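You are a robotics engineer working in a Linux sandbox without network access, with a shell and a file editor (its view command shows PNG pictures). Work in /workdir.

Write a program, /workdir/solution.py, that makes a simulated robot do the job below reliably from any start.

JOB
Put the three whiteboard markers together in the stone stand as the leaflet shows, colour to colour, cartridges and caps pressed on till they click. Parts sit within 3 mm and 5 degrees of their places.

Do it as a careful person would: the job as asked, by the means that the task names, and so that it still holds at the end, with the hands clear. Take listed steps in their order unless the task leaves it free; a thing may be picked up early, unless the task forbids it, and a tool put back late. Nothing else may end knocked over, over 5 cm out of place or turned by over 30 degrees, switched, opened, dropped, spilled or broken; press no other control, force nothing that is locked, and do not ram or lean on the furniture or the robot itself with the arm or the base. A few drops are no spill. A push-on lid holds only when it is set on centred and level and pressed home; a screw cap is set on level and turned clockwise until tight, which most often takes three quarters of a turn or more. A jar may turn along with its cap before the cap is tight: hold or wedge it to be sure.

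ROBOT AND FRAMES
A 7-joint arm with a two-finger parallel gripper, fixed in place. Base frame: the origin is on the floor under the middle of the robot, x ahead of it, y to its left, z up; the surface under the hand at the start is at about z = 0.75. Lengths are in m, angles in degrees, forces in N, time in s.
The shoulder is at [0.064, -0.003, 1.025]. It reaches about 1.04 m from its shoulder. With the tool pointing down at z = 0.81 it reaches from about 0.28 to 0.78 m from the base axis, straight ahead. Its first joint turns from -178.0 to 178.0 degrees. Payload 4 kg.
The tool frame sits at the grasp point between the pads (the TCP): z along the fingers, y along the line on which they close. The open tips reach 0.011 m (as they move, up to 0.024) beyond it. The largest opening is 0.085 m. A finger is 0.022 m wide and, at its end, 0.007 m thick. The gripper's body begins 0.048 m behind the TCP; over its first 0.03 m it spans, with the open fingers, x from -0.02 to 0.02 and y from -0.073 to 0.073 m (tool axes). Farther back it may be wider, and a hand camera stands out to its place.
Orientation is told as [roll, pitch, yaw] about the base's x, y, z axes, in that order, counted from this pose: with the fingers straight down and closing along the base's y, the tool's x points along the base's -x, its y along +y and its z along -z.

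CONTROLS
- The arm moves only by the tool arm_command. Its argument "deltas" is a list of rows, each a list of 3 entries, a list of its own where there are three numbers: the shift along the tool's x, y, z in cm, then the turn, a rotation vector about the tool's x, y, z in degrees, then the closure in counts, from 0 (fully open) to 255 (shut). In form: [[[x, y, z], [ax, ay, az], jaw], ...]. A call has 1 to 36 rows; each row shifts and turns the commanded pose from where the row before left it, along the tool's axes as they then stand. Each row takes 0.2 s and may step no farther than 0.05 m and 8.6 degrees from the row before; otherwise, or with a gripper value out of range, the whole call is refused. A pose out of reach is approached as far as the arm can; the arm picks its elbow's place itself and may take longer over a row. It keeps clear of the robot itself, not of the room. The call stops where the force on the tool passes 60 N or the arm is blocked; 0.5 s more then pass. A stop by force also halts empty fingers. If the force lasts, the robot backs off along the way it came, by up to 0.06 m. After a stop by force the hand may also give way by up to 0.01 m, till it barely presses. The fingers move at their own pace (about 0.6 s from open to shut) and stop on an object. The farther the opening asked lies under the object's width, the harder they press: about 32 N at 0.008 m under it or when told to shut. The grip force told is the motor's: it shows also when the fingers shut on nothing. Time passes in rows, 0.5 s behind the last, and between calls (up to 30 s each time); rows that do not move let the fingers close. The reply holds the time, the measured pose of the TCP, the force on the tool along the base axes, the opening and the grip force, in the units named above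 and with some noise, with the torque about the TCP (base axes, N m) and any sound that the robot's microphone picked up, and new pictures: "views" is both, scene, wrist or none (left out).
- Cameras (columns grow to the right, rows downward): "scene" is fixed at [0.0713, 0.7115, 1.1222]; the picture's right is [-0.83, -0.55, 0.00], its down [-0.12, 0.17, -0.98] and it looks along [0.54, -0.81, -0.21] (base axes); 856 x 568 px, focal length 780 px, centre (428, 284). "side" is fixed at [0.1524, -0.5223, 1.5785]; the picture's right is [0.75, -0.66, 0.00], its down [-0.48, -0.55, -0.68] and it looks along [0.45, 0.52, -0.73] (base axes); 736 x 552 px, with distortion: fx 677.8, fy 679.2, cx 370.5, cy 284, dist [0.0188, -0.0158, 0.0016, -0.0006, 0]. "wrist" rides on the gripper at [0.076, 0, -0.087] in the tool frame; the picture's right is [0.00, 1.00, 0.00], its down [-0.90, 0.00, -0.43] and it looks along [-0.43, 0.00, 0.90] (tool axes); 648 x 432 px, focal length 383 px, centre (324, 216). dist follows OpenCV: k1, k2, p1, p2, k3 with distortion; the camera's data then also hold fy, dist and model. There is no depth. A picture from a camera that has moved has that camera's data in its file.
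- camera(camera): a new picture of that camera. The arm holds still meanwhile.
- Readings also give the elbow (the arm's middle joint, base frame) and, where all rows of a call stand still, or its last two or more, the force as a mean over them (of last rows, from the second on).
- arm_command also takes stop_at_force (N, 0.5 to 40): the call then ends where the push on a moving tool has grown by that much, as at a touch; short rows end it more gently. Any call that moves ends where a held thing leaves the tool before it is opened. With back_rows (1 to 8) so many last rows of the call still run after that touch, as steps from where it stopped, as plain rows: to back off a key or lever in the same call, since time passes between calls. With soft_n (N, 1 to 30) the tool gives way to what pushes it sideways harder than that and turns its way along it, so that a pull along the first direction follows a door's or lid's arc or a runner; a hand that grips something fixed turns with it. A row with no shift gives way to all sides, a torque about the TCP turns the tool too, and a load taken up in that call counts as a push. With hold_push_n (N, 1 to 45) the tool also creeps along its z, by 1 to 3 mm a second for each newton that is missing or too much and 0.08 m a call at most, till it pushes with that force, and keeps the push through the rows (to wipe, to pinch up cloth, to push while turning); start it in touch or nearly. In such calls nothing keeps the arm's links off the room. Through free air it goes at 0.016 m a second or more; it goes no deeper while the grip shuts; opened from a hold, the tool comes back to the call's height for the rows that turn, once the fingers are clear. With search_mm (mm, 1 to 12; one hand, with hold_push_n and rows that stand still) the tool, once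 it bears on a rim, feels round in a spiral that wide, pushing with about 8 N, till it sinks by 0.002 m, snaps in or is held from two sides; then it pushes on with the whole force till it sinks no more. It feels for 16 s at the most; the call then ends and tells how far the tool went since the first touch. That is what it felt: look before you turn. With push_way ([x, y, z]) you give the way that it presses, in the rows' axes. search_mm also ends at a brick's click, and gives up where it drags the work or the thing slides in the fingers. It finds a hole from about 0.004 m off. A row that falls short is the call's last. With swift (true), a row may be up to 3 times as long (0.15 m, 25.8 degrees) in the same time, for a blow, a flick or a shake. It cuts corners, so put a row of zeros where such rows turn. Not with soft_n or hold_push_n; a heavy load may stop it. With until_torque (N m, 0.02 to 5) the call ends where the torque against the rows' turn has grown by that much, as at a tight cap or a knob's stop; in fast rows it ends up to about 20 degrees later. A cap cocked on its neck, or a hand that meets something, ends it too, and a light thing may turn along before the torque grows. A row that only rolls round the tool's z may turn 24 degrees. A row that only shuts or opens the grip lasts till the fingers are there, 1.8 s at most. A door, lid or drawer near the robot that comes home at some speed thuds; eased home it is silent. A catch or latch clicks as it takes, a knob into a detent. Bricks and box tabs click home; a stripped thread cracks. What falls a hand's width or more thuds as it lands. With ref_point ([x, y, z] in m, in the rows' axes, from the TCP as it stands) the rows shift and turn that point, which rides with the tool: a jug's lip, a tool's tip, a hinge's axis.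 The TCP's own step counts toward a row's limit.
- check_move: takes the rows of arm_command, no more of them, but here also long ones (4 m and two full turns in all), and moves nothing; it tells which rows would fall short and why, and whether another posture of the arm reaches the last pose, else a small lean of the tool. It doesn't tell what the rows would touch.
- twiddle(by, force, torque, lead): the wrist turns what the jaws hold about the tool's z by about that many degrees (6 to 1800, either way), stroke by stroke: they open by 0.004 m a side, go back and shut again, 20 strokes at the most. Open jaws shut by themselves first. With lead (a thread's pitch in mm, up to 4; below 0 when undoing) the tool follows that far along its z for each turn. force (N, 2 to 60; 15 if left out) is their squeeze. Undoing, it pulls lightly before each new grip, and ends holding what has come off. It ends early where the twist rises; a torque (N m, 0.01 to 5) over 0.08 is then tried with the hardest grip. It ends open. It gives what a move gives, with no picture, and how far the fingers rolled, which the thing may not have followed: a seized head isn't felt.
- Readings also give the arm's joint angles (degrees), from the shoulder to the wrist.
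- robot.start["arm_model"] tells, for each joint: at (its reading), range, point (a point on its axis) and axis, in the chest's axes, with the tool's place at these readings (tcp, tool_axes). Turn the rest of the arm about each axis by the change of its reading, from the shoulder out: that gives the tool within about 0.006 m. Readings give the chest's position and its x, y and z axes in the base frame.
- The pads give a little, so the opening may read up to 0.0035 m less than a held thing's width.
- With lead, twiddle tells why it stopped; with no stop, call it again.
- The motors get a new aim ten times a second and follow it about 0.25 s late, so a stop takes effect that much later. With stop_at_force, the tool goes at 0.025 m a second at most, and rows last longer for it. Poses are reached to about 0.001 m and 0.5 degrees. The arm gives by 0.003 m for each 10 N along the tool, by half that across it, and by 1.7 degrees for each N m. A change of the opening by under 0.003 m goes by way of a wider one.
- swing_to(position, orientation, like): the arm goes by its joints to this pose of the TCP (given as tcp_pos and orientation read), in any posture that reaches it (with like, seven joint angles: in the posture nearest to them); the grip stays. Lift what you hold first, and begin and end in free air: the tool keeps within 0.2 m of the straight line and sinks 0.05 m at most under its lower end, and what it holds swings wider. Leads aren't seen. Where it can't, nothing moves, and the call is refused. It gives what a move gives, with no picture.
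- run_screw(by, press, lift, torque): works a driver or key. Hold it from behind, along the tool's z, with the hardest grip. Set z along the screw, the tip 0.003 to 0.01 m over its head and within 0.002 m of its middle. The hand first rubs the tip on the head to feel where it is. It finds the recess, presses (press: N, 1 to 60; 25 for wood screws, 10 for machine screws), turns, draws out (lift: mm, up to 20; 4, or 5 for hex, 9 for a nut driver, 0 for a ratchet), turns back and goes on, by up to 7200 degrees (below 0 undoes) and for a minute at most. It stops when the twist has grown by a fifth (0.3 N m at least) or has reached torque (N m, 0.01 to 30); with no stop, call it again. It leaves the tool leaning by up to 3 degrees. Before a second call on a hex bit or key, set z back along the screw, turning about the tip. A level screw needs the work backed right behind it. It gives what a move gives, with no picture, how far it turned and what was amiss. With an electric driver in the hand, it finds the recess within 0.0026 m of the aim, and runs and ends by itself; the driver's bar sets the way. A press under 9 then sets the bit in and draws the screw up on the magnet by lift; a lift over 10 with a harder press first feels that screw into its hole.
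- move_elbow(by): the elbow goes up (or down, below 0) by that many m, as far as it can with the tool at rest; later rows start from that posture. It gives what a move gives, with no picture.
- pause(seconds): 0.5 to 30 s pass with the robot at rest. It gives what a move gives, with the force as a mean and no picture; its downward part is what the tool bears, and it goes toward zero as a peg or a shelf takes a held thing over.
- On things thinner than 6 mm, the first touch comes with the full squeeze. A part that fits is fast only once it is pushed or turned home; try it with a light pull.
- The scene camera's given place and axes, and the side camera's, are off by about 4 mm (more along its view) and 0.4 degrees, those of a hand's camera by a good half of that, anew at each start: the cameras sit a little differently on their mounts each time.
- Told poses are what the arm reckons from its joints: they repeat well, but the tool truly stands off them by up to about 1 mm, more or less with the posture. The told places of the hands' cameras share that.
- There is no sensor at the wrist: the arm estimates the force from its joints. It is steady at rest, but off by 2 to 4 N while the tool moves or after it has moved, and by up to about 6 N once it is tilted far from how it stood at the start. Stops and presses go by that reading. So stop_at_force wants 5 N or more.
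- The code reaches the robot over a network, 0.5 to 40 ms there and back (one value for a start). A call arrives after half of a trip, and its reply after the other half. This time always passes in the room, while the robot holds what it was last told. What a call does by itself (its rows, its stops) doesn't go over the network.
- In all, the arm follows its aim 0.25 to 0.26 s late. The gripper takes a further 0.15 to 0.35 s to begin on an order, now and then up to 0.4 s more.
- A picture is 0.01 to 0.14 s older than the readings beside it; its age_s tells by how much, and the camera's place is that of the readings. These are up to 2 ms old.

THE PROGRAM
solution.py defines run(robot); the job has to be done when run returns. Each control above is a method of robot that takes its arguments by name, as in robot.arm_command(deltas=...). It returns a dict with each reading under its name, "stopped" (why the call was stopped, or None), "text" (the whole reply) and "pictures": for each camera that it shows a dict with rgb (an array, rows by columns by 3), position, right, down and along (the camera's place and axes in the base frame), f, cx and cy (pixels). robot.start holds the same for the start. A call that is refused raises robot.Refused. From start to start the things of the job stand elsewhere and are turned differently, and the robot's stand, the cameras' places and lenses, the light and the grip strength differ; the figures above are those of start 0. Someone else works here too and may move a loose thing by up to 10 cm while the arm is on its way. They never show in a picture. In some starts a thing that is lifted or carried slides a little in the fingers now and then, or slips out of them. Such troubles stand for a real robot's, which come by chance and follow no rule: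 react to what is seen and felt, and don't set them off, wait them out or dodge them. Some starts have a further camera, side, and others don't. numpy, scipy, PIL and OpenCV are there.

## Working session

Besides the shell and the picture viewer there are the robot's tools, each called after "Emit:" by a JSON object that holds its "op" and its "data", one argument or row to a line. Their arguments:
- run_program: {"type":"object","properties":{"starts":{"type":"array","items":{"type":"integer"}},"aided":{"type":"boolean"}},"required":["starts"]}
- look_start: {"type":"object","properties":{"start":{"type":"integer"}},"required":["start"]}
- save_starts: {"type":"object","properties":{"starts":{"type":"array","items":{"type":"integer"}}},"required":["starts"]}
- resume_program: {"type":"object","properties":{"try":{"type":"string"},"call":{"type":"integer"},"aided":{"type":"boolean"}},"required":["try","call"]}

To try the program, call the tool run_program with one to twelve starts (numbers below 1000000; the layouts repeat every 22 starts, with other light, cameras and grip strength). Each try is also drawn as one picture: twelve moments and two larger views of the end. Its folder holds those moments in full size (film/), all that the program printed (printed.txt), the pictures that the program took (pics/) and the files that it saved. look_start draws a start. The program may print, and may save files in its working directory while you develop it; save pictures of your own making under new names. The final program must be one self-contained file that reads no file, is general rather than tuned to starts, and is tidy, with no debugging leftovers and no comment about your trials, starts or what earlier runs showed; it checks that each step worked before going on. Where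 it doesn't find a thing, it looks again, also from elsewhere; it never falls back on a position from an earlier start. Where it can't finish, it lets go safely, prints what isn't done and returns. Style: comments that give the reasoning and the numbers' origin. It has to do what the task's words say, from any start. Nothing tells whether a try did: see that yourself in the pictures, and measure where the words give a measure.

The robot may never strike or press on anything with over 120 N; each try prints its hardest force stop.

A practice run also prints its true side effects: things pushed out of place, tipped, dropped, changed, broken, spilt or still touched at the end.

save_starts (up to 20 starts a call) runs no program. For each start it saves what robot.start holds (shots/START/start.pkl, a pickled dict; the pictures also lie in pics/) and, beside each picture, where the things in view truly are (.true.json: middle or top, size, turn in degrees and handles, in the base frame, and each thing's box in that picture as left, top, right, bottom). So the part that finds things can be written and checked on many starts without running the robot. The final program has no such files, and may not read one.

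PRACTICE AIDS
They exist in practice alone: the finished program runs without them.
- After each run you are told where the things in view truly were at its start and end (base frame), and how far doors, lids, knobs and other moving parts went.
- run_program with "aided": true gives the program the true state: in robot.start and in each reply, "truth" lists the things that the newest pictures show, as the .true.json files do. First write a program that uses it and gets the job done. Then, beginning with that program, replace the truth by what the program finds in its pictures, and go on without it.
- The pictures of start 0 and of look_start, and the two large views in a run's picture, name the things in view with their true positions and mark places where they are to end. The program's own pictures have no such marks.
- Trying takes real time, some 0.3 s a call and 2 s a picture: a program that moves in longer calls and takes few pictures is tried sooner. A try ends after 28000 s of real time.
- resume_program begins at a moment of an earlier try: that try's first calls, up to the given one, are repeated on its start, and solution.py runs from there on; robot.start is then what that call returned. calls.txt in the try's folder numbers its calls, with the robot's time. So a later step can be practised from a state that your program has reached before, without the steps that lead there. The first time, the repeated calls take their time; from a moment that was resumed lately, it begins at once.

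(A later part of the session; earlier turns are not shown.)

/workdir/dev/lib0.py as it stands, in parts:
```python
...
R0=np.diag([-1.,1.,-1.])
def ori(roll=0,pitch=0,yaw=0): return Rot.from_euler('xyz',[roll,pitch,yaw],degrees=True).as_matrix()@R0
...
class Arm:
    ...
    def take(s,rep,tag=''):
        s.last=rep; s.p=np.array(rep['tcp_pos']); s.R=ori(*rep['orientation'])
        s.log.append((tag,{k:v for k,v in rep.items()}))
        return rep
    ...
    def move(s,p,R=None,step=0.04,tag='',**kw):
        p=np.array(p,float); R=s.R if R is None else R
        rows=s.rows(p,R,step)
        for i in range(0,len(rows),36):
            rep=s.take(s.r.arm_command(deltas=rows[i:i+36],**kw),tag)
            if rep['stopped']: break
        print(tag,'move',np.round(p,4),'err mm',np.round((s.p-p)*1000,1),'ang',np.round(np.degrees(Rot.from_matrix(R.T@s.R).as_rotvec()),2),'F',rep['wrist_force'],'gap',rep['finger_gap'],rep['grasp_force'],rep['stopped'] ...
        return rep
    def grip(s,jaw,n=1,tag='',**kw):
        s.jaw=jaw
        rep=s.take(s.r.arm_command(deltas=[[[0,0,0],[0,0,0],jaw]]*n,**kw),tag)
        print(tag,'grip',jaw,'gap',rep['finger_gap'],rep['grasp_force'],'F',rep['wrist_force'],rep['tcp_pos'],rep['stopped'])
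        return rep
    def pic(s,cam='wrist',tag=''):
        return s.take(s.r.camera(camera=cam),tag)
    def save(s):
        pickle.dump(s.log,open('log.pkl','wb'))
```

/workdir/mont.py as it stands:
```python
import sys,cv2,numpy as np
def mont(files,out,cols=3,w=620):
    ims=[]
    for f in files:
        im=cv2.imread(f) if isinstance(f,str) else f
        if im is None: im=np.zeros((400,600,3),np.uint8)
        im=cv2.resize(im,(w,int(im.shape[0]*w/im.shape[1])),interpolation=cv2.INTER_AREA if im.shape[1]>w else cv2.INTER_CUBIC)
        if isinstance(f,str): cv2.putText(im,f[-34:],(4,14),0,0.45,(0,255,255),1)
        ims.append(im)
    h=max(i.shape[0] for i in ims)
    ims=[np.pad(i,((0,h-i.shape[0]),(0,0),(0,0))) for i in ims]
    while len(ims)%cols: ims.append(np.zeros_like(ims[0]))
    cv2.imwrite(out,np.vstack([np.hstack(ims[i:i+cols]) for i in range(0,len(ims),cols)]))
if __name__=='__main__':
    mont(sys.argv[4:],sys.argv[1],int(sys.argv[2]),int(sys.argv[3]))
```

Emit:
{"op": "run_program", "data": {
  "starts": [0],
  "aided": true
}}

```text
start 0: the program crashed; ended at 5 s after 4 calls; force stops 0; side effects: none; picture: runs/004_start0/film.png
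truly, at the start (base frame, m): black marker barrel middle [0.63, 0.195, 0.806], turned -90.0 degrees; red marker barrel middle [0.63, 0.14, 0.806], turned -90.0 degrees; blue marker barrel middle [0.63, 0.25, 0.806], turned -90.0 degrees; black ink cartridge middle [0.69, -0.29, 0.817], turned -90.0 degrees; black ribbed cap middle [0.624, -0.363, 0.772], turned -175.0 degrees; red ink cartridge middle [0.69, -0.18, 0.817], turned -90.0 degrees; red ribbed cap middle [0.583, -0.049, 0.781], turned -164.0 degrees; blue ink cartridge middle [0.69, -0.235, 0.817], turned -90.0 degrees; blue ribbed cap middle [0.526, 0.057, 0.781], turned 3.0 degrees; wooden bead middle [0.536, 0.358, 0.771], turned -90.0 degrees; wooden bead middle [0.545, 0.371, 0.771], turned 35.0 degrees; wooden bead middle [0.55, 0.351, 0.771], turned -65.0 degrees; wooden bead middle [0.55, 0.385, 0.771], turned 160.0 degrees; wooden bead middle [0.559, 0.364, 0.771], turned 60.0 degrees; wooden bead middle [0.565, 0.344, 0.771], turned -40.0 degrees; wooden bead middle [0.564, 0.378, 0.771], turned -175.0 degrees
truly, at the end (base frame, m): black marker barrel middle [0.63, 0.195, 0.806], turned -90.0 degrees; red marker barrel middle [0.63, 0.14, 0.806], turned -90.0 degrees; blue marker barrel middle [0.63, 0.25, 0.806], turned -90.0 degrees; black ink cartridge middle [0.69, -0.29, 0.817], turned -90.0 degrees; black ribbed cap middle [0.624, -0.363, 0.772], turned -175.0 degrees; red ink cartridge middle [0.69, -0.18, 0.817], turned -90.0 degrees; red ribbed cap middle [0.583, -0.049, 0.781], turned -164.0 degrees; blue ink cartridge middle [0.69, -0.235, 0.817], turned -90.0 degrees; blue ribbed cap middle [0.526, 0.057, 0.781], turned 3.0 degrees; stone marker stand middle [0.65, -0.02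, 0.78], turned -90.0 degrees; marker work board middle [0.65, -0.02, 0.768], turned -90.0 degrees
['Refused', 'start']
 move [0.45 0.   1.1 ] err mm [ 0.4 -0.5  0.1] ang [-0.1  0.  -0.1] F [0.6, 1.3, 0.5] gap 0.0853 0.1 None None t 3.1
time_s: 3.1
tcp_pos: [0.4504, -0.0005, 1.1001]
orientation: [0.1, 0.0, 0.1]
wrist_force: [0.6, 1.3, 0.5]
torque: [-0.18, 0.19, -0.03]
finger_gap: 0.0853
grasp_force: 0.1
joint angles: [-18.7, 12.0, -23.3, 84.1, 4.6, 84.9, 175.6]
elbow: [0.1379, -0.0331, 1.437]
joints allow a turn about the tool's z of: [360.0, 0.0]
chest position: [-0.0002, -0.0001, 1.0249]
chest axes: [[1.0, 0.0, 0.0], [0.0, 1.0, 0.0], [0.0, 0.0, 1.0]]
dict_keys(['stopped', 'text', 'time_s', 'tcp_pos', 'orientation', 'wrist_force', 'torque', 'finger_gap', 'grasp_force', 'joint angles', 'elbow', "joints allow a turn about the tool's z of", 'chest position', 'chest axes', 'truth', 'pictures'])
 move [0.45 0.   1.1 ] err mm [-0.5  0.4  0.2] ang [-0.1 -0.1 -0.1] F [0.6, 1.0, 0.2] gap 0.0853 0.0 None None t 3.8
 move [0.45 0.   1.1 ] err mm [ 0.2 -0.2 -0.9] ang [0.2 0.3 0.4] F [0.8, -0.2, -0.7] gap 0.0853 0.2 None None t 4.7
Traceback (most recent call last):
  File "solution.py", line 46, in run
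    r=a.pic(); print(r['text']); print(r.keys())
  File "solution.py", line 37, in pic
    return s.take(s.r.camera(camera=cam),tag)
           ~~~~~~^^^^^^^^^^^^^^^^^^^^^^^^^^^^
  File "solution.py", line 11, in take
    s.last=rep; s.p=np.array(rep['tcp_pos']); s.R=ori(*rep['orientation'])
                             ~~~^^^^^^^^^^^
KeyError: 'tcp_pos'
```

```bash
cd /workdir; python3 - <<'E'
s=open('dev/lib0.py').read()
s=s.replace("""        return s.take(s.r.camera(camera=cam),tag)""","""        rep=s.r.camera(camera=cam); s.log.append((tag,dict(rep,pose=(s.p,s.R)))); return rep""")
s+='''
def lean(tilt,az=0.):
    return (Rot.from_euler('z',az,degrees=True)*Rot.from_euler('y',-tilt,degrees=True)*Rot.from_euler('z',180,degrees=True)).as_matrix()@R0
def turn_round(a):
    sg=-np.sign(a.last['joint angles'][6])
    a.move(a.p,ori(0,0,90*sg)); a.move(a.p,ori(0,0,179*sg))
'''
open('dev/lib0.py','w').write(s)
E
cat > dev/e1.py <<'E'
def run(robot):
    a=Arm(robot)
    turn_round(a)
    L=lean(25)
    r=a.move([0.55,0.0,1.1],L); print(r['text'])
    for i in range(3):
        r=a.take(robot.pause(seconds=0.5)); print(r['tcp_pos'],r['orientation'],r['wrist_force'])
    for i in range(3): r=a.move([0.55,0.0,1.1],L)
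    for i in range(3): a.grip(0)
    r=a.pic(); print(r['text']); print(r.keys())
    a.move([0.62,-0.02,0.90],L); a.pic()
    a.move([0.65,-0.02,0.84],L); a.pic()
    a.move([0.65,-0.02,0.92],L)
    a.move([0.63,0.195,0.90],L); a.pic(); a.pic('scene'); a.pic('side')
    a.move([0.63,0.195,0.93],L)
    a.move([0.69,-0.235,0.92],L); a.pic()
    a.move([0.58,-0.049,0.92],L)
    a.move([0.58,-0.049,0.83],L); a.pic()
    for j in (50,100,150,170,190,210,230,255):
        a.grip(j)
        if j in (150,255): a.pic(); a.pic('scene'); a.pic('side')
    a.grip(0)
    a.move([0.58,-0.049,0.95],L)
    r=a.move([0.72,0.0,0.93],lean(80)); a.pic(); a.pic('scene'); a.pic('side'); print(r['text'])
    a.move([0.58,-0.049,0.95],L)
    for p,pitch in (([0.79,-0.34,0.86],0),([0.79,-0.34,0.96],15),([0.79,-0.34,0.96],25),([0.6,0,0.91],90),([0.6,0,0.91],70),([0.43,0.05,0.77],25),([0.43,0.05,0.77],45)):
        rows=a.rows(np.array(p),lean(pitch))
        print(p,pitch,robot.check_move(deltas=rows))
    a.save()
E
cat dev/lib0.py dev/e1.py > solution.py
```

```text
(no output)
```

Emit:
{"op": "run_program", "data": {
  "starts": [0],
  "aided": true
}}

```text
start 0: the program ran to its end; ended at 52 s after 56 calls; force stops 0; side effects: none; picture: runs/005_start0/film.png
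truly, at the start (base frame, m): black marker barrel middle [0.63, 0.195, 0.806], turned -90.0 degrees; red marker barrel middle [0.63, 0.14, 0.806], turned -90.0 degrees; blue marker barrel middle [0.63, 0.25, 0.806], turned -90.0 degrees; black ink cartridge middle [0.69, -0.29, 0.817], turned -90.0 degrees; black ribbed cap middle [0.624, -0.363, 0.772], turned -175.0 degrees; red ink cartridge middle [0.69, -0.18, 0.817], turned -90.0 degrees; red ribbed cap middle [0.583, -0.049, 0.781], turned -164.0 degrees; blue ink cartridge middle [0.69, -0.235, 0.817], turned -90.0 degrees; blue ribbed cap middle [0.526, 0.057, 0.781], turned 3.0 degrees; wooden bead middle [0.536, 0.358, 0.771], turned -90.0 degrees; wooden bead middle [0.545, 0.371, 0.771], turned 35.0 degrees; wooden bead middle [0.55, 0.351, 0.771], turned -65.0 degrees; wooden bead middle [0.55, 0.385, 0.771], turned 160.0 degrees; wooden bead middle [0.559, 0.364, 0.771], turned 60.0 degrees; wooden bead middle [0.565, 0.344, 0.771], turned -40.0 degrees; wooden bead middle [0.564, 0.378, 0.771], turned -175.0 degrees
truly, at the end (base frame, m): black marker barrel middle [0.63, 0.195, 0.806], turned -90.0 degrees; red marker barrel middle [0.63, 0.14, 0.806], turned -90.0 degrees; blue marker barrel middle [0.63, 0.25, 0.806], turned -90.0 degrees; black ink cartridge middle [0.69, -0.29, 0.817], turned -90.0 degrees; black ribbed cap middle [0.624, -0.363, 0.772], turned -175.0 degrees; red ink cartridge middle [0.69, -0.18, 0.817], turned -90.0 degrees; red ribbed cap middle [0.583, -0.049, 0.781], turned -164.0 degrees; blue ink cartridge middle [0.69, -0.235, 0.817], turned -90.0 degrees; blue ribbed cap middle [0.526, 0.057, 0.781], turned 3.0 degrees; stone marker stand middle [0.65, -0.02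, 0.78], turned -90.0 degrees; marker work board middle [0.65, -0.02, 0.768], turned -90.0 degrees; marker leaflet middle [0.902, -0.01, 0.883], turned -90.0 degrees; paper drawer middle [0.439, -0.198, 0.649], slid to 0.0 (shut 0.0, open 0.3); wooden bead middle [0.593, 0.33, 0.771], turned 10.0 degrees; wooden bead middle [0.579, 0.337, 0.771], turned -14.0 degrees; wooden bead middle [0.601, 0.343, 0.771], turned 135.0 degrees
truly, parts that move: paper drawer slides from 0 (shut) to 300 (open) mm: 0 at the start, 0 to 0 on the way, 0 at the end; binder clip lever turns from 0 (shut) to 38 (open) degrees: -0 at the start, -0 to -0 on the way, -0 at the end
it does with the tool turned by [-15.0, -21.0, -15.0] degrees about the base axes)', 'truth': [{'name': 'black marker barrel', 'centre': [0.63, 0.195, 0.806], 'size': [0.018, 0.018, 0.094], 'yaw': -90.0, 'tilt': 0, 'foot_top_z': [0.759, 0.853]}, {'name': 'red marker barrel', 'centre': [0.63, 0.14, 0.806], 'size': [0.018, 0.018, 0.094], 'yaw': -90.0, 'tilt': 0, 'foot_top_z': [0.759, 0.853]}, {'name': 'blue marker barrel', 'centre': [0.63, 0.25, 0.806], 'size': [0.018, 0.018, 0.094], 'yaw': -90.0, 'tilt': 0, 'foot_top_z': [0.759, 0.853]}, {'name': 'black ink cartridge', 'centre': [0.69, -0.29, 0.817], 'size': [0.018, 0.018, 0.117], 'yaw': -90.0, 'tilt': 0, 'foot_top_z': [0.759, 0.876]}, {'name': 'black ribbed cap', 'centre': [0.624, -0.363, 0.772], 'size': [0.019, 0.019, 0.044], 'yaw': -175.0, 'tilt': 0, 'foot_top_z': [0.75, 0.793]}, {'name': 'red ink cartridge', 'centre': [0.69, -0.18, 0.817], 'size': [0.018, 0.018, 0.117], 'yaw': -90.0, 'tilt': 0, 'foot_top_z': [0.759, 0.876]}, {'name': 'red ribbed cap', 'centre': [0.583, -0.049, 0.781], 'size': [0.019, 0.019, 0.044], 'yaw': -164.0, 'tilt': 0, 'foot_top_z': [0.759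, 0.802]}, {'name': 'blue ink cartridge', 'centre': [0.69, -0.235, 0.817], 'size': [0.018, 0.018, 0.117], 'yaw': -90.0, 'tilt': 0, 'foot_top_z': [0.759, 0.876]}, {'name': 'blue ribbed cap', 'centre': [0.526, 0.057, 0.781], 'size': [0.019, 0.019, 0.044], 'yaw': 3.0, 'tilt': 0, 'foot_top_z': [0.759, 0.802]}, {'name': 'stone marker stand', 'centre': [0.65, -0.02, 0.78], 'size': [0.2, 0.074, 0.042], 'yaw': -90.0, 'tilt': 0, 'foot_top_z': [0.759, 0.801]}, {'name': 'marker work board', 'centre': [0.65, -0.02, 0.768], 'size': [0.64, 0.29, 0.037], 'yaw': -90.0, 'tilt': 0, 'foot_top_z': [0.75, 0.787]}, {'name': 'marker leaflet', 'centre': [0.902, -0.01, 0.883], 'size': [0.42, 0.193, 0.265], 'yaw': -90.0, 'tilt': 0, 'foot_top_z': [0.75, 1.015]}, {'name': 'paper drawer', 'centre': [0.439, -0.198, 0.649], 'handles': [[0.254, -0.197, 0.665]], 'moves': 'slides', 'axis': [-1.0, 0.0, 0.0], 'now': 0.0, 'shut_open': [0.0, 0.3]}, {'name': 'wooden bead', 'centre': [0.593, 0.33, 0.771], 'size': [0.014, 0.014, 0.01], 'yaw': 10.0, 'tilt': 0, 'foot_top_z': [0.766, 0.776]}, {'name': 'wooden bead', 'centre': [0.579, 0.337, 0.771], 'size': [0.014, 0.014, 0.01], 'yaw': -14.0, 'tilt': 0, 'foot_top_z': [0.766, 0.776]}, {'name': 'wooden bead', 'centre': [0.601, 0.343, 0.771], 'size': [0.014, 0.014, 0.01], 'yaw': 135.0, 'tilt': 0, 'foot_top_z': [0.766, 0.776]}], 'pictures': {}}
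```

```bash
cd /workdir; cut -c1-330 runs/005_start0/printed.txt; ls runs/005_start0 runs/005_start0/pics | head -60; python3 mont.py pics/m1.png 3 648 runs/005_start0/pics/*wrist.png
```

```text
 move [0.3238 0.3272 1.1081] err mm [ 0.1 -0.5 -0.2] ang [-0.   0.2  0. ] F [0.4, 1.4, 0.6] gap 0.0853 0.1 None None t 3.0
 move [0.3239 0.3267 1.1079] err mm [-0.2  0.4  0.5] ang [-0.1  0.1  0. ] F [1.9, 1.7, 0.3] gap 0.0853 0.0 None None t 5.9
 move [0.55 0.   1.1 ] err mm [-0.3  0.8 -0.2] ang [-0.07 -0.2  -0.27] F [0.1, -0.5, 0.9] gap 0.0853 0.2 None None t 9.2
time_s: 9.2
tcp_pos: [0.5497, 0.0008, 1.0998]
orientation: [0.2, 24.8, -179.7]
wrist_force: [0.1, -0.5, 0.9]
torque: [0.0, 0.14, 0.2]
finger_gap: 0.0853
grasp_force: 0.2
joint angles: [40.8, 8.1, 47.7, 95.4, -10.0, 54.6, 9.5]
elbow: [0.113, 0.0361, 1.441]
joints allow a turn about the tool's z of: [230.0, -170.0]
chest position: [-0.0002, -0.0001, 1.0249]
chest axes: [[1.0, 0.0, 0.0], [0.0, 1.0, 0.0], [0.0, 0.0, 1.0]]
[0.5495, 0.0009, 1.0999] [0.2, 24.8, -179.7] [0.0, 0.2, 0.9]
[0.5495, 0.0009, 1.0999] [0.2, 24.8, -179.7] [0.1, 0.2, 0.8]
[0.5495, 0.0009, 1.0999] [0.2, 24.8, -179.7] [0.1, 0.1, 1.0]
 move [0.55 0.   1.1 ] err mm [ 0.5 -0.8  0.1] ang [-0.07  0.2   0.36] F [-0.2, 1.2, -0.9] gap 0.0853 0.1 None None t 13.8
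 move [0.55 0.   1.1 ] err mm [ 0.1 -0.3 -0.2] ang [-0.06 -0.1  -0.09] F [1.2, 1.0, 1.2] gap 0.0853 0.1 None None t 14.6
 move [0.55 0.   1.1 ] err mm [ 0.  -0.4  0.1] ang [-0.06 -0.1  -0.09] F [1.3, 1.6, 0.7] gap 0.0853 0.0 None None t 15.3
 grip 0 gap 0.0853 0.1 F [1.3, 1.5, 0.7] [0.55, -0.0004, 1.1001] None
 grip 0 gap 0.0853 0.0 F [1.2, 1.7, 0.7] [0.5501, -0.0004, 1.1] None
 grip 0 gap 0.0853 0.0 F [1.3, 1.6, 0.7] [0.5501, -0.0004, 1.1] None
taken
dict_keys(['stopped', 'text', 'taken', 'truth', 'pictures'])
 move [ 0.62 -0.02  0.9 ] err mm [-0.1  0.6  0.4] ang [ 0.06 -0.1   0.09] F [0.2, 0.2, 1.1] gap 0.0853 0.0 None None t 19.3
 move [ 0.65 -0.02  0.84] err mm [0.1 0.4 0.5] ang [0.06 0.   0.09] F [0.9, 0.2, 1.4] gap 0.0853 0.1 None None t 20.3
 move [ 0.65 -0.02  0.92] err mm [-0.2 -0.1 -1. ] ang [0.16 0.1  0.09] F [2.0, 1.0, 0.9] gap 0.0853 0.2 None None t 21.5
 move [0.63  0.195 0.9  ] err mm [-0.4 -0.3 -0.1] ang [-0.26  0.3  -0.09] F [-0.1, -0.1, 0.0] gap 0.0853 0.1 None None t 23.2
 move [0.63  0.195 0.93 ] err mm [ 0.1  0.6 -1.4] ang [ 0.  -0.1 -0. ] F [2.7, 0.5, 1.1] gap 0.0853 0.0 None None t 24.9
 move [ 0.69  -0.235  0.92 ] err mm [1.7 1.2 1.4] ang [ 0.  -0.1 -0. ] F [0.6, -0.7, 0.7] gap 0.0853 0.1 None None t 28.4
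 move [ 0.58  -0.049  0.92 ] err mm [-0.3 -1.3 -0.5] ang [ 0.  -0.1 -0. ] F [0.8, -0.4, 0.2] gap 0.0853 0.0 None None t 30.9
 move [ 0.58  -0.049  0.83 ] err mm [-0.9 -0.6 -0.3] ang [-0.  -0.2 -0. ] F [1.3, 0.7, 1.0] gap 0.0853 0.1 None None t 32.2
 grip 50 gap 0.0685 0.1 F [1.4, 0.8, 1.2] [0.579, -0.0492, 0.8295] None
 grip 100 gap 0.0525 0.0 F [1.6, 0.3, 1.5] [0.5801, -0.0486, 0.8296] None
 grip 150 gap 0.0353 0.1 F [1.2, 0.6, 1.1] [0.5796, -0.0492, 0.8296] None
 grip 170 gap 0.0283 0.1 F [1.0, 0.5, 1.0] [0.5795, -0.0492, 0.8296] None
 grip 190 gap 0.0212 0.0 F [1.2, 0.2, 1.1] [0.5795, -0.0492, 0.8296] None
 grip 210 gap 0.0151 0.1 F [0.9, 0.4, 1.1] [0.5795, -0.0492, 0.8296] None
 grip 230 gap 0.0088 0.0 F [0.9, 0.3, 1.0] [0.5795, -0.0492, 0.8296] None
 grip 255 gap 0.0 25.4 F [0.9, 0.2, 1.1] [0.5795, -0.0492, 0.8296] None
 grip 0 gap 0.0853 0.1 F [1.1, 0.0, 1.3] [0.5795, -0.0492, 0.8296] None
 move [ 0.58  -0.049  0.95 ] err mm [-0.4  0.6  0.2] ang [ 0.24  0.1  -0.09] F [1.4, 0.1, 1.2] gap 0.0853 0.1 None None t 45.6
 move [0.72 0.   0.93] err mm [ 0.4 -0.7 -0.4] ang [-0.2  -0.2   0.04] F [0.0, -1.9, 2.0] gap 0.0853 0.0 None None t 49.4
time_s: 49.4
tcp_pos: [0.7204, -0.0007, 0.9296]
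orientation: [0.0, 79.8, 179.8]
wrist_force: [0.0, -1.9, 2.0]
torque: [-0.04, 0.58, 0.19]
finger_gap: 0.0853
grasp_force: 0.0
joint angles: [-12.1, 51.6, -16.5, 123.5, -0.9, -73.7, 13.2]
elbow: [0.3801, -0.0751, 1.2879]
joints allow a turn about the tool's z of: [300.0, -310.0]
chest position: [-0.0002, -0.0001, 1.0249]
chest axes: [[1.0, 0.0001, 0.0], [-0.0001, 1.0, 0.0], [0.0, 0.0, 1.0]]
 move [ 0.58  -0.049  0.95 ] err mm [0.1 0.5 0.1] ang [-0.12  0.   -0.18] F [2.0, -0.3, 2.0] gap 0.0853 0.0 None None t 52.1
[0.79, -0.34, 0.86] 0 {'stopped': None, 'text': 'would fall short: row 9, 10 (row 9: joint 4 at its end (1 is at the shoulder); short by 0.036 m and 3.0 degrees; no clear posture reaches the last pose from here; it does with the tool turned by [0.0, -30.0, 0.0] degrees about the base axes)', 'would fall short': 'row 9, 10 (row 9
[0.79, -0.34, 0.96] 15 {'stopped': None, 'text': 'would fall short: row 9 (row 9: joint 4 at its end (1 is at the shoulder); short by 0.032 m and 1.0 degrees; no clear posture reaches the last pose from here; it does with the tool turned by [0.0, -30.0, 0.0] degrees about the base axes)', 'would fall short': 'row 9 (row 9: joint
[0.79, -0.34, 0.96] 25 {'stopped': None, 'text': 'every row is in reach', 'every row is in reach': '', 'truth': [{'name': 'black marker barrel', 'centre': [0.63, 0.195, 0.806], 'size': [0.018, 0.018, 0.094], 'yaw': -90.0, 'tilt': 0, 'foot_top_z': [0.759, 0.853]}, {'name': 'red marker barrel', 'centre': [0.63, 0.14, 0.806], 'size
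[0.6, 0, 0.91] 90 {'stopped': None, 'text': 'every row is in reach', 'every row is in reach': '', 'truth': [{'name': 'black marker barrel', 'centre': [0.63, 0.195, 0.806], 'size': [0.018, 0.018, 0.094], 'yaw': -90.0, 'tilt': 0, 'foot_top_z': [0.759, 0.853]}, {'name': 'red marker barrel', 'centre': [0.63, 0.14, 0.806], 'size': [0
[0.6, 0, 0.91] 70 {'stopped': None, 'text': 'every row is in reach', 'every row is in reach': '', 'truth': [{'name': 'black marker barrel', 'centre': [0.63, 0.195, 0.806], 'size': [0.018, 0.018, 0.094], 'yaw': -90.0, 'tilt': 0, 'foot_top_z': [0.759, 0.853]}, {'name': 'red marker barrel', 'centre': [0.63, 0.14, 0.806], 'size': [0
[0.43, 0.05, 0.77] 25 {'stopped': None, 'text': 'every row is in reach', 'every row is in reach': '', 'truth': [{'name': 'black marker barrel', 'centre': [0.63, 0.195, 0.806], 'size': [0.018, 0.018, 0.094], 'yaw': -90.0, 'tilt': 0, 'foot_top_z': [0.759, 0.853]}, {'name': 'red marker barrel', 'centre': [0.63, 0.14, 0.806], 'size'
[0.43, 0.05, 0.77] 45 {'stopped': None, 'text': 'would fall short: row 5, 6, 7 (row 5: joint 4 at its end (1 is at the shoulder); short by 0.018 m and 1.0 degrees; no clear posture reaches the last pose from here; it does with the tool turned by [-15.0, -21.0, -15.0] degrees about the base axes)', 'would fall short': 'row 5, 6, 
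runs/005_start0:
calls.txt
film
film.png
log.pkl
pics
printed.txt
solution.py

runs/005_start0/pics:
000_scene.json
000_scene.png
000_side.json
000_side.png
000_wrist.json
000_wrist.png
016_wrist.json
016_wrist.png
018_wrist.json
018_wrist.png
020_wrist.json
020_wrist.png
024_wrist.json
024_wrist.png
025_scene.json
025_scene.png
026_side.json
026_side.png
030_wrist.json
030_wrist.png
033_wrist.json
033_wrist.png
038_wrist.json
038_wrist.png
039_scene.json
039_scene.png
040_side.json
040_side.png
047_wrist.json
047_wrist.png
048_scene.json
048_scene.png
049_side.json
049_side.png
054_wrist.json
054_wrist.png
055_scene.json
055_scene.png
056_side.json
056_side.png
```

View /workdir/pics/m1.png

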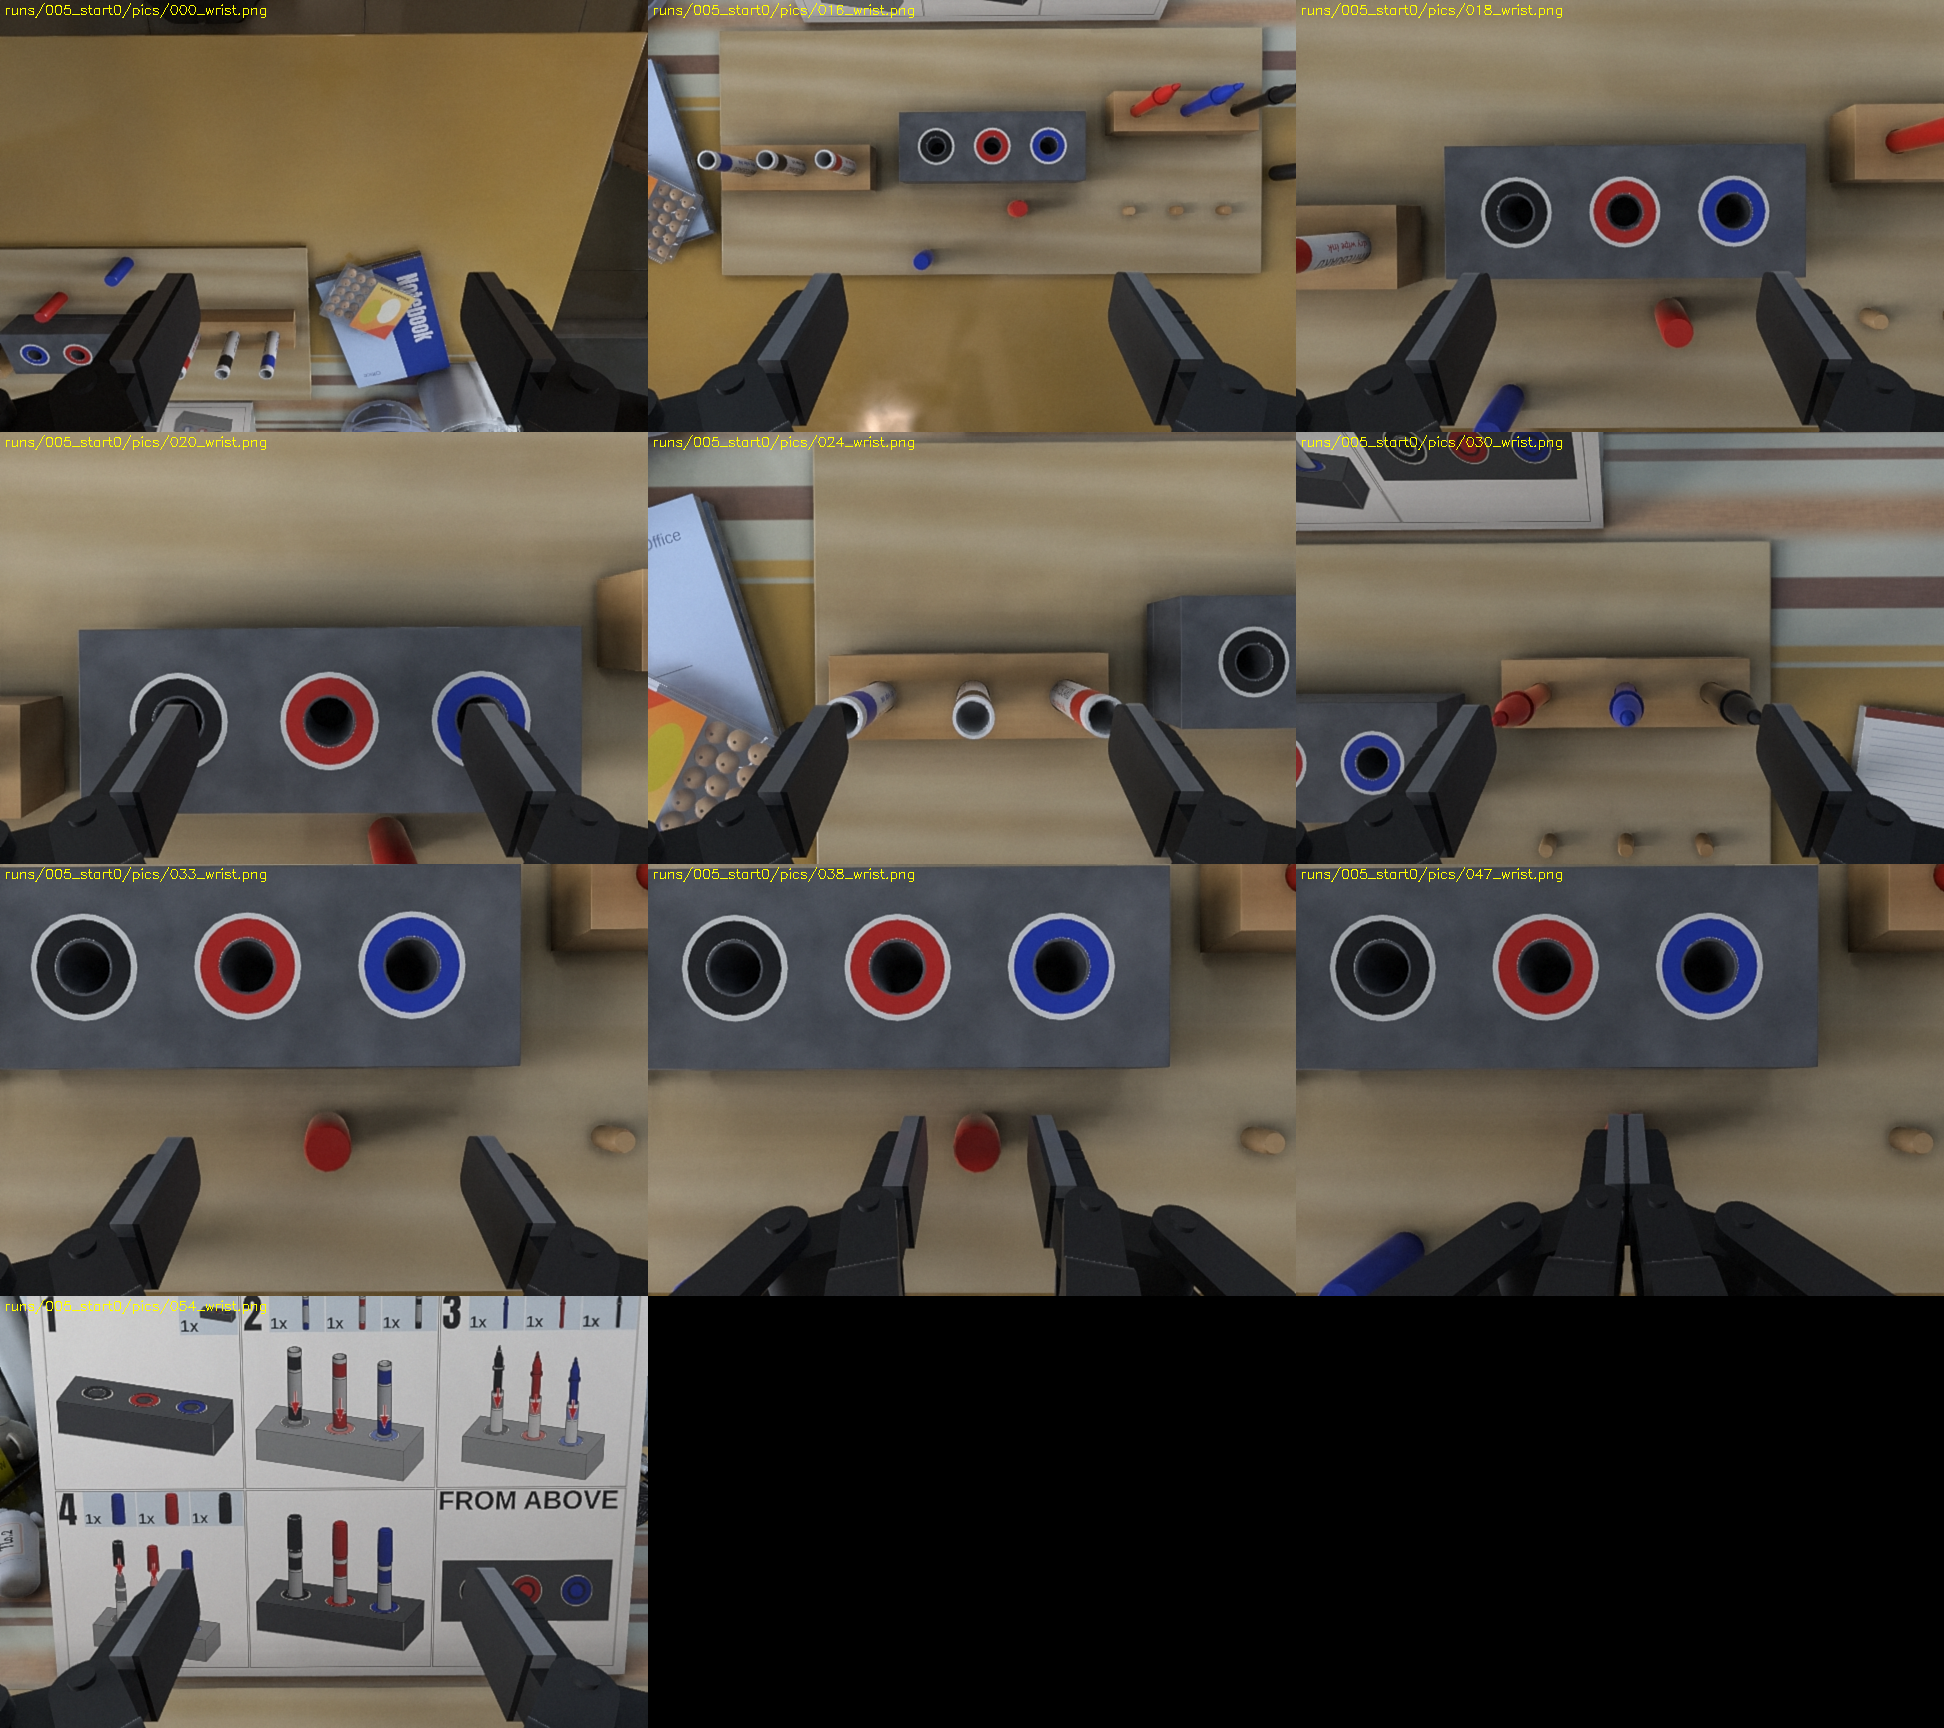

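```bash
cd /workdir; cat > dev/lib0.py <<'E'
import numpy as np, cv2, pickle, time
from scipy.spatial.transform import Rotation as Rot
R0=np.diag([-1.,1.,-1.])
Z=np.array([0,0,1.])
def ori(roll=0,pitch=0,yaw=0): return Rot.from_euler('xyz',[roll,pitch,yaw],degrees=True).as_matrix()@R0
def jaw_for(gap): return int(np.clip(round(255*(1-gap/0.085)),0,255))
def lean(tilt,az=0.):
    return (Rot.from_euler('z',az,degrees=True)*Rot.from_euler('y',-tilt,degrees=True)*Rot.from_euler('z',180,degrees=True)).as_matrix()@R0
KNOWN={'stopped','text','time_s','tcp_pos','orientation','wrist_force','torque','finger_gap','grasp_force','joint angles','elbow',"joints allow a turn about the tool's z of",'chest position','chest axes','truth','pictures'}
class Arm:
    def __init__(s,robot):
        s.r=robot; s.jaw=0; s.log=[]; s.take(robot.start); s.cp,s.cR=s.p.copy(),s.R.copy()
    def take(s,rep,tag=''):
        s.last=rep; s.p=np.array(rep['tcp_pos']); s.R=ori(*rep['orientation'])
        s.log.append((tag,dict(rep)))
        return rep
    def rows(s,p,R,step=0.04,turn=8.0):
        p0=s.cp; Rc=s.cR
        rv=Rot.from_matrix(Rc.T@R).as_rotvec()
        n=int(max(1,np.ceil(np.linalg.norm(p-p0)/step),np.ceil(np.degrees(np.linalg.norm(rv))/turn)))
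        out=[]
        for i in range(n):
            out.append([(Rc.T@(p-p0)/n*100).tolist(),np.degrees(rv/n).tolist(),s.jaw])
            Rc=Rc@Rot.from_rotvec(rv/n).as_matrix()
        return out
    def show(s,tag):
        rep=s.last
        print(tag,'cmd',np.round(s.cp,4),'err',np.round((s.p-s.cp)*1000,1),'ang',np.round(np.degrees(Rot.from_matrix(s.R@s.cR.T).as_rotvec()),1),'F',rep['wrist_force'],'g',rep['finger_gap'],rep['grasp_force'],rep['stopped'] or '',{k:v for k,v in rep.items() if k not in KNOWN} or '')
    def move(s,p,R=None,step=0.04,tag='',quiet=False,**kw):
        p=np.array(p,float); R=s.cR if R is None else R
        rows=s.rows(p,R,step)
        for i in range(0,len(rows),36):
            rep=s.take(s.r.arm_command(deltas=rows[i:i+36],**kw),tag)
            if rep['stopped']: break
        s.cp,s.cR=p,R
        if not quiet or rep['stopped']: s.show(tag)
        if rep['stopped']: s.cp,s.cR=s.p.copy(),s.R.copy()
        return rep
    def grip(s,jaw,n=1,tag='',**kw):
        s.jaw=jaw
        rep=s.take(s.r.arm_command(deltas=[[[0,0,0],[0,0,0],jaw]]*n,**kw),tag)
        s.show(tag+' grip %d'%jaw)
        return rep
    def pic(s,cam='wrist',tag=''):
        rep=s.r.camera(camera=cam); s.log.append((tag,dict(rep,pose=(s.p,s.R)))); return rep
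    def truth(s,word):
        for t in s.log[-1][1].get('truth',[]):
            if word in t['name']: print('    truth',t['name'],t['centre'],t['tilt'],t['foot_top_z'])
    def save(s):
        pickle.dump(s.log,open('log.pkl','wb'))
def turn_round(a):
    sg=-np.sign(a.last['joint angles'][6])
    a.move(a.p,ori(0,0,90*sg),quiet=True); a.move(a.p,ori(0,0,179*sg),quiet=True)
E
cat > dev/e2.py <<'E'
def run(robot):
    a=Arm(robot)
    try: go(a,robot)
    finally: a.save()
def go(a,robot):
    turn_round(a)
    L=lean(25)
    def G(x,y,z,R=L): return np.array([x,y,z])-0.005*R[:,2]
    def showoff(z):
        p,R=a.cp,a.cR
        a.move([0.55,0.1,1.08],L,quiet=True)
        a.move([0.40,0.38,1.10],lean(25,60),quiet=True)
        R2=lean(25,123.6)
        a.move(G(0.168,0.566,z,R2),R2); a.pic('scene'); a.pic()
        a.move([0.40,0.38,1.10],lean(25,60),quiet=True)
        a.move([0.55,0.1,1.08],L,quiet=True)
    a.jaw=140
    a.move(G(0.63,0.14,0.92),L); a.move(G(0.63,0.14,0.833)); a.pic()
    a.grip(255); a.pic()
    a.move(G(0.63,0.14,0.90),step=0.01); a.pic(); a.truth('red marker')
    a.move(G(0.63,0.14,0.95));showoff(1.11)
    a.move(G(0.65,-0.02,0.92)); a.move(G(0.65,-0.02,0.880)); a.pic(); a.truth('red marker')
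    a.move(G(0.65,-0.02,0.80),stop_at_force=6,step=0.004,tag='ins'); a.grip(255,3)
    a.pic(); a.truth('red marker')
    a.grip(150); a.move(G(0.65,-0.02,0.93)); a.pic(); a.truth('red marker')
    a.move(G(0.69,-0.18,0.93)); a.move(G(0.69,-0.18,0.83)); a.pic()
    a.grip(255); a.pic()
    a.move(G(0.69,-0.18,0.90),step=0.01); a.pic(); a.truth('red ink')
    a.move(G(0.69,-0.18,0.99));showoff(1.10)
    a.move(G(0.69,-0.18,0.90)); a.move(G(0.69,-0.18,0.83),stop_at_force=6,step=0.004); a.grip(150)
    a.move(G(0.69,-0.18,0.93))
    a.move(G(0.583,-0.049,0.93)); a.move(G(0.583,-0.049,0.803)); a.pic()
    a.grip(255); a.pic()
    a.move(G(0.583,-0.049,0.93)); a.pic();showoff(1.10)
    a.move(G(0.583,-0.049,0.93));a.move(G(0.583,-0.049,0.81));a.move(G(0.583,-0.049,0.80),stop_at_force=6,step=0.004); a.grip(150)
    a.move(G(0.583,-0.049,0.93))
E
cat dev/lib0.py dev/e2.py > solution.py
```

```text
(no output)
```

Emit:
{"op": "run_program", "data": {
  "starts": [0],
  "aided": true
}}

```text
start 0: the program ran to its end; ended at 93 s after 64 calls; force stops 0; side effects: none; picture: runs/006_start0/film.png
truly, at the start (base frame, m): black marker barrel middle [0.63, 0.195, 0.806], turned -90.0 degrees; red marker barrel middle [0.63, 0.14, 0.806], turned -90.0 degrees; blue marker barrel middle [0.63, 0.25, 0.806], turned -90.0 degrees; black ink cartridge middle [0.69, -0.29, 0.817], turned -90.0 degrees; black ribbed cap middle [0.624, -0.363, 0.772], turned -175.0 degrees; red ink cartridge middle [0.69, -0.18, 0.817], turned -90.0 degrees; red ribbed cap middle [0.583, -0.049, 0.781], turned -164.0 degrees; blue ink cartridge middle [0.69, -0.235, 0.817], turned -90.0 degrees; blue ribbed cap middle [0.526, 0.057, 0.781], turned 3.0 degrees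; wooden bead middle [0.536, 0.358, 0.771], turned -90.0 degrees; wooden bead middle [0.545, 0.371, 0.771], turned 35.0 degrees; wooden bead middle [0.55, 0.351, 0.771], turned -65.0 degrees; wooden bead middle [0.55, 0.385, 0.771], turned 160.0 degrees; wooden bead middle [0.559, 0.364, 0.771], turned 60.0 degrees; wooden bead middle [0.565, 0.344, 0.771], turned -40.0 degrees; wooden bead middle [0.564, 0.378, 0.771], turned -175.0 degrees
truly, at the end (base frame, m): black marker barrel middle [0.63, 0.195, 0.806], turned -90.0 degrees; red marker barrel middle [0.65, -0.02, 0.816], turned -90.0 degrees; blue marker barrel middle [0.63, 0.25, 0.806], turned -90.0 degrees; black ink cartridge middle [0.69, -0.29, 0.817], turned -90.0 degrees; black ribbed cap middle [0.624, -0.363, 0.772], turned -175.0 degrees; red ink cartridge middle [0.69, -0.179, 0.817], turned -90.0 degrees; red ribbed cap middle [0.583, -0.049, 0.781], turned -164.0 degrees; blue ink cartridge middle [0.69, -0.235, 0.817], turned -90.0 degrees; blue ribbed cap middle [0.526, 0.057, 0.781], turned 3.0 degrees; stone marker stand middle [0.65, -0.02, 0.78], turned -90.0 degrees; marker work board middle [0.65, -0.02, 0.768], turned -90.0 degrees; marker leaflet middle [0.902, -0.01, 0.883], turned -90.0 degrees; paper drawer middle [0.439, -0.198, 0.649], slid to 0.0 (shut 0.0, open 0.3); wooden bead middle [0.593, 0.33, 0.771], turned 10.0 degrees; wooden bead middle [0.579, 0.337, 0.771], turned -14.0 degrees; wooden bead middle [0.601, 0.343, 0.771], turned 135.0 degrees
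truly, parts that move: paper drawer slides from 0 (shut) to 300 (open) mm: 0 at the start, 0 to 0 on the way, 0 at the end; binder clip lever turns from 0 (shut) to 38 (open) degrees: -0 at the start, -0 to -0 on the way, -0 at the end
err [-0.1 -1.  -1.6] ang [ 0.2 -0.   0.2] F [1.7, 0.6, 1.4] g 0.0357 0.0  
 grip 255 cmd [ 0.6879 -0.18    0.8345] err [-0.4 -0.6 -1.9] ang [0.2 0.1 0.2] F [1.2, -0.5, 1.0] g 0.0168 31.7  {'mean force': [1.21, -0.33, 0.97]}
 cmd [ 0.6879 -0.18    0.9045] err [ 0.1  0.1 -1.6] ang [0.2 0.1 0.2] F [1.0, 0.1, 0.8] g 0.0168 31.9  
    truth red ink cartridge [0.69, -0.18, 0.888] 1 [0.829, 0.946]
 cmd [ 0.6879 -0.18    0.9945] err [-0.1 -0.8 -1.9] ang [0.2 0.2 0.2] F [1.4, 0.4, 0.7] g 0.0168 31.8  
 cmd [0.1692 0.5642 1.1045] err [-1.3 -3.3  1.6] ang [ 0.1 -0.   0.2] F [1.3, 1.6, -0.3] g 0.0168 31.9  
 cmd [ 0.6879 -0.18    0.9045] err [-0.4  0.  -1.5] ang [0.2 0.1 0.1] F [0.7, -0.4, 1.2] g 0.0168 31.6  
 cmd [ 0.6879 -0.18    0.8345] err [ 0.5 -0.2 -0. ] ang [0.1 0.1 0. ] F [1.7, 0.6, 0.3] g 0.0168 31.7  
 grip 150 cmd [ 0.6879 -0.18    0.8345] err [ 0.3  0.  -0.3] ang [0.1 0.1 0. ] F [1.4, 1.2, 0.7] g 0.0353 0.1  {'mean force': [1.36, 1.24, 0.46]}
 cmd [ 0.6879 -0.18    0.9345] err [ 0.8 -0.4 -1.5] ang [0.1 0.2 0. ] F [1.2, 0.0, 0.0] g 0.0353 0.0  
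 cmd [ 0.5809 -0.049   0.9345] err [-0.3 -0.8 -0.6] ang [-0.  0.  0.] F [0.8, -0.4, 1.1] g 0.0353 0.0  
 cmd [ 0.5809 -0.049   0.8075] err [-0.4 -0.9 -0.8] ang [-0.   0.2  0. ] F [1.3, 0.2, 0.6] g 0.0353 0.0  
 grip 255 cmd [ 0.5809 -0.049   0.8075] err [-0.5 -0.8 -0.8] ang [-0.   0.1  0. ] F [0.5, 0.4, 0.8] g 0.0176 32.5  {'mean force': [0.56, 0.38, 0.65]}
 cmd [ 0.5809 -0.049   0.9345] err [-0.2 -1.4 -0.9] ang [-0.   0.1  0.1] F [1.2, -0.5, 1.1] g 0.0176 31.8  
 cmd [0.1692 0.5642 1.1045] err [-2.  -2.3  0.9] ang [-0.2  0.2  0.1] F [0.2, 0.3, 0.3] g 0.0176 31.7  
 cmd [ 0.5809 -0.049   0.9345] err [-0.7 -0.2 -1. ] ang [-0.   0.3  0.4] F [1.5, 0.6, 0.1] g 0.0176 31.8  
 cmd [ 0.5809 -0.049   0.8145] err [-0.2 -0.2 -0.3] ang [-0.  -0.   0.2] F [0.7, -0.3, 0.2] g 0.0176 31.4  
 cmd [ 0.5809 -0.049   0.8045] err [-0.5  0.1  2. ] ang [0.1 0.1 0.2] F [-0.2, 0.0, 1.6] g 0.0176 32.1 stopped in row 3: the force on the tool changed by as much as was asked; the commanded pose now lies on the row's line, as far along as the tool got {'stopped in row 3': "the force on the tool changed by as much as was asked; the commanded pose now lies on the row's line, as far along as the tool got"}
 grip 150 cmd [ 0.5804 -0.0489  0.8065] err [0.  0.1 0. ] ang [0. 0. 0.] F [0.0, 0.4, 1.2] g 0.0349 0.1  {'mean force': [-0.01, 0.34, 1.15]}
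 cmd [ 0.5809 -0.049   0.9345] err [ 0.2 -0.8  0.2] ang [0.  0.  0.1] F [1.6, -0.1, 0.5] g 0.0349 0.0
```

```bash
cd /workdir; head -22 runs/006_start0/printed.txt | cut -c1-200; python3 - <<'E'
import glob,cv2,numpy as np
from mont import mont
fs=sorted(glob.glob('runs/006_start0/pics/*scene.png'))[1:]
print(fs)
ims=[cv2.imread(f)[:,228:628] for f in fs]
mont(ims,'pics/m2.png',3,640)
mont(sorted(glob.glob('runs/006_start0/pics/*wrist.png'))[1:],'pics/m1.png',4,486)
E
```

```text
 cmd [0.6279 0.14   0.9245] err [-0.6  1.3  1.1] ang [ 0.   0.1 -0.1] F [1.0, 0.4, 0.9] g 0.0384 0.2  
 cmd [0.6279 0.14   0.8375] err [-1.3  0.1 -0.2] ang [ 0.   0.2 -0.1] F [1.2, -0.2, 0.5] g 0.0384 0.1  
 grip 255 cmd [0.6279 0.14   0.8375] err [-0.7  0.5  0.5] ang [ 0.   0.2 -0.1] F [0.2, -0.3, 0.6] g 0.0176 32.1  {'mean force': [0.51, -0.09, 0.83]}
 cmd [0.6279 0.14   0.9045] err [-1.   0.   0.1] ang [ 0.   0.2 -0.1] F [1.8, 0.9, 1.9] g 0.0176 31.4  
    truth red marker barrel [0.63, 0.139, 0.873] 0 [0.826, 0.92]
 cmd [0.6279 0.14   0.9545] err [-0.8 -0.6  0.2] ang [ 0.   0.2 -0.1] F [1.1, 0.3, -0.2] g 0.0176 32.0  
 cmd [0.1692 0.5642 1.1145] err [-0.2 -0.   0.5] ang [-0.1 -0.3  0.1] F [1.0, 1.0, -0.1] g 0.0176 32.0  
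 cmd [ 0.6479 -0.02    0.9245] err [-1.5  0.5  1. ] ang [-0.2 -0.1 -0.3] F [2.7, 1.0, -0.2] g 0.0176 32.0  
 cmd [ 0.6479 -0.02    0.8845] err [-1.4  0.3  1.4] ang [-0.2 -0.1 -0.3] F [0.6, -0.4, 0.3] g 0.0176 31.5  
    truth red marker barrel [0.649, -0.02, 0.854] 0 [0.807, 0.901]
ins cmd [ 0.6479 -0.02    0.8045] err [-1.2  0.2 43.3] ang [-0.2 -0.1 -0.3] F [1.5, 0.8, 1.3] g 0.0176 31.9 stopped in row 12: the force on the tool changed by as much as was asked; the commanded pose
 grip 255 cmd [ 0.6467 -0.0198  0.8478] err [0.1 0.1 0. ] ang [0. 0. 0.] F [1.0, 0.8, 3.0] g 0.0176 32.1  {'mean force': [1.14, 0.9, 1.41]}
    truth red marker barrel [0.649, -0.02, 0.816] 0 [0.769, 0.863]
 grip 150 cmd [ 0.6467 -0.0198  0.8478] err [ 0.1 -0.1 -1.3] ang [0. 0. 0.] F [0.7, 0.3, 1.3] g 0.0357 0.1  {'mean force': [0.96, 0.61, 2.2]}
 cmd [ 0.6479 -0.02    0.9345] err [-0.9 -0.8 -0.9] ang [0. 0. 0.] F [0.3, 0.9, -0.5] g 0.0357 0.1  
    truth red marker barrel [0.65, -0.02, 0.816] 0 [0.769, 0.863]
 cmd [ 0.6879 -0.18    0.9345] err [ 0.4 -1.4 -1.9] ang [0.2 0.1 0.2] F [1.5, 0.6, 0.1] g 0.0357 0.1  
 cmd [ 0.6879 -0.18    0.8345] err [-0.1 -1.  -1.6] ang [ 0.2 -0.   0.2] F [1.7, 0.6, 1.4] g 0.0357 0.0  
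 grip 255 cmd [ 0.6879 -0.18    0.8345] err [-0.4 -0.6 -1.9] ang [0.2 0.1 0.2] F [1.2, -0.5, 1.0] g 0.0168 31.7  {'mean force': [1.21, -0.33, 0.97]}
 cmd [ 0.6879 -0.18    0.9045] err [ 0.1  0.1 -1.6] ang [0.2 0.1 0.2] F [1.0, 0.1, 0.8] g 0.0168 31.9  
    truth red ink cartridge [0.69, -0.18, 0.888] 1 [0.829, 0.946]
 cmd [ 0.6879 -0.18    0.9945] err [-0.1 -0.8 -1.9] ang [0.2 0.2 0.2] F [1.4, 0.4, 0.7] g 0.0168 31.8  
['runs/006_start0/pics/018_scene.png', 'runs/006_start0/pics/047_scene.png', 'runs/006_start0/pics/069_scene.png']
```

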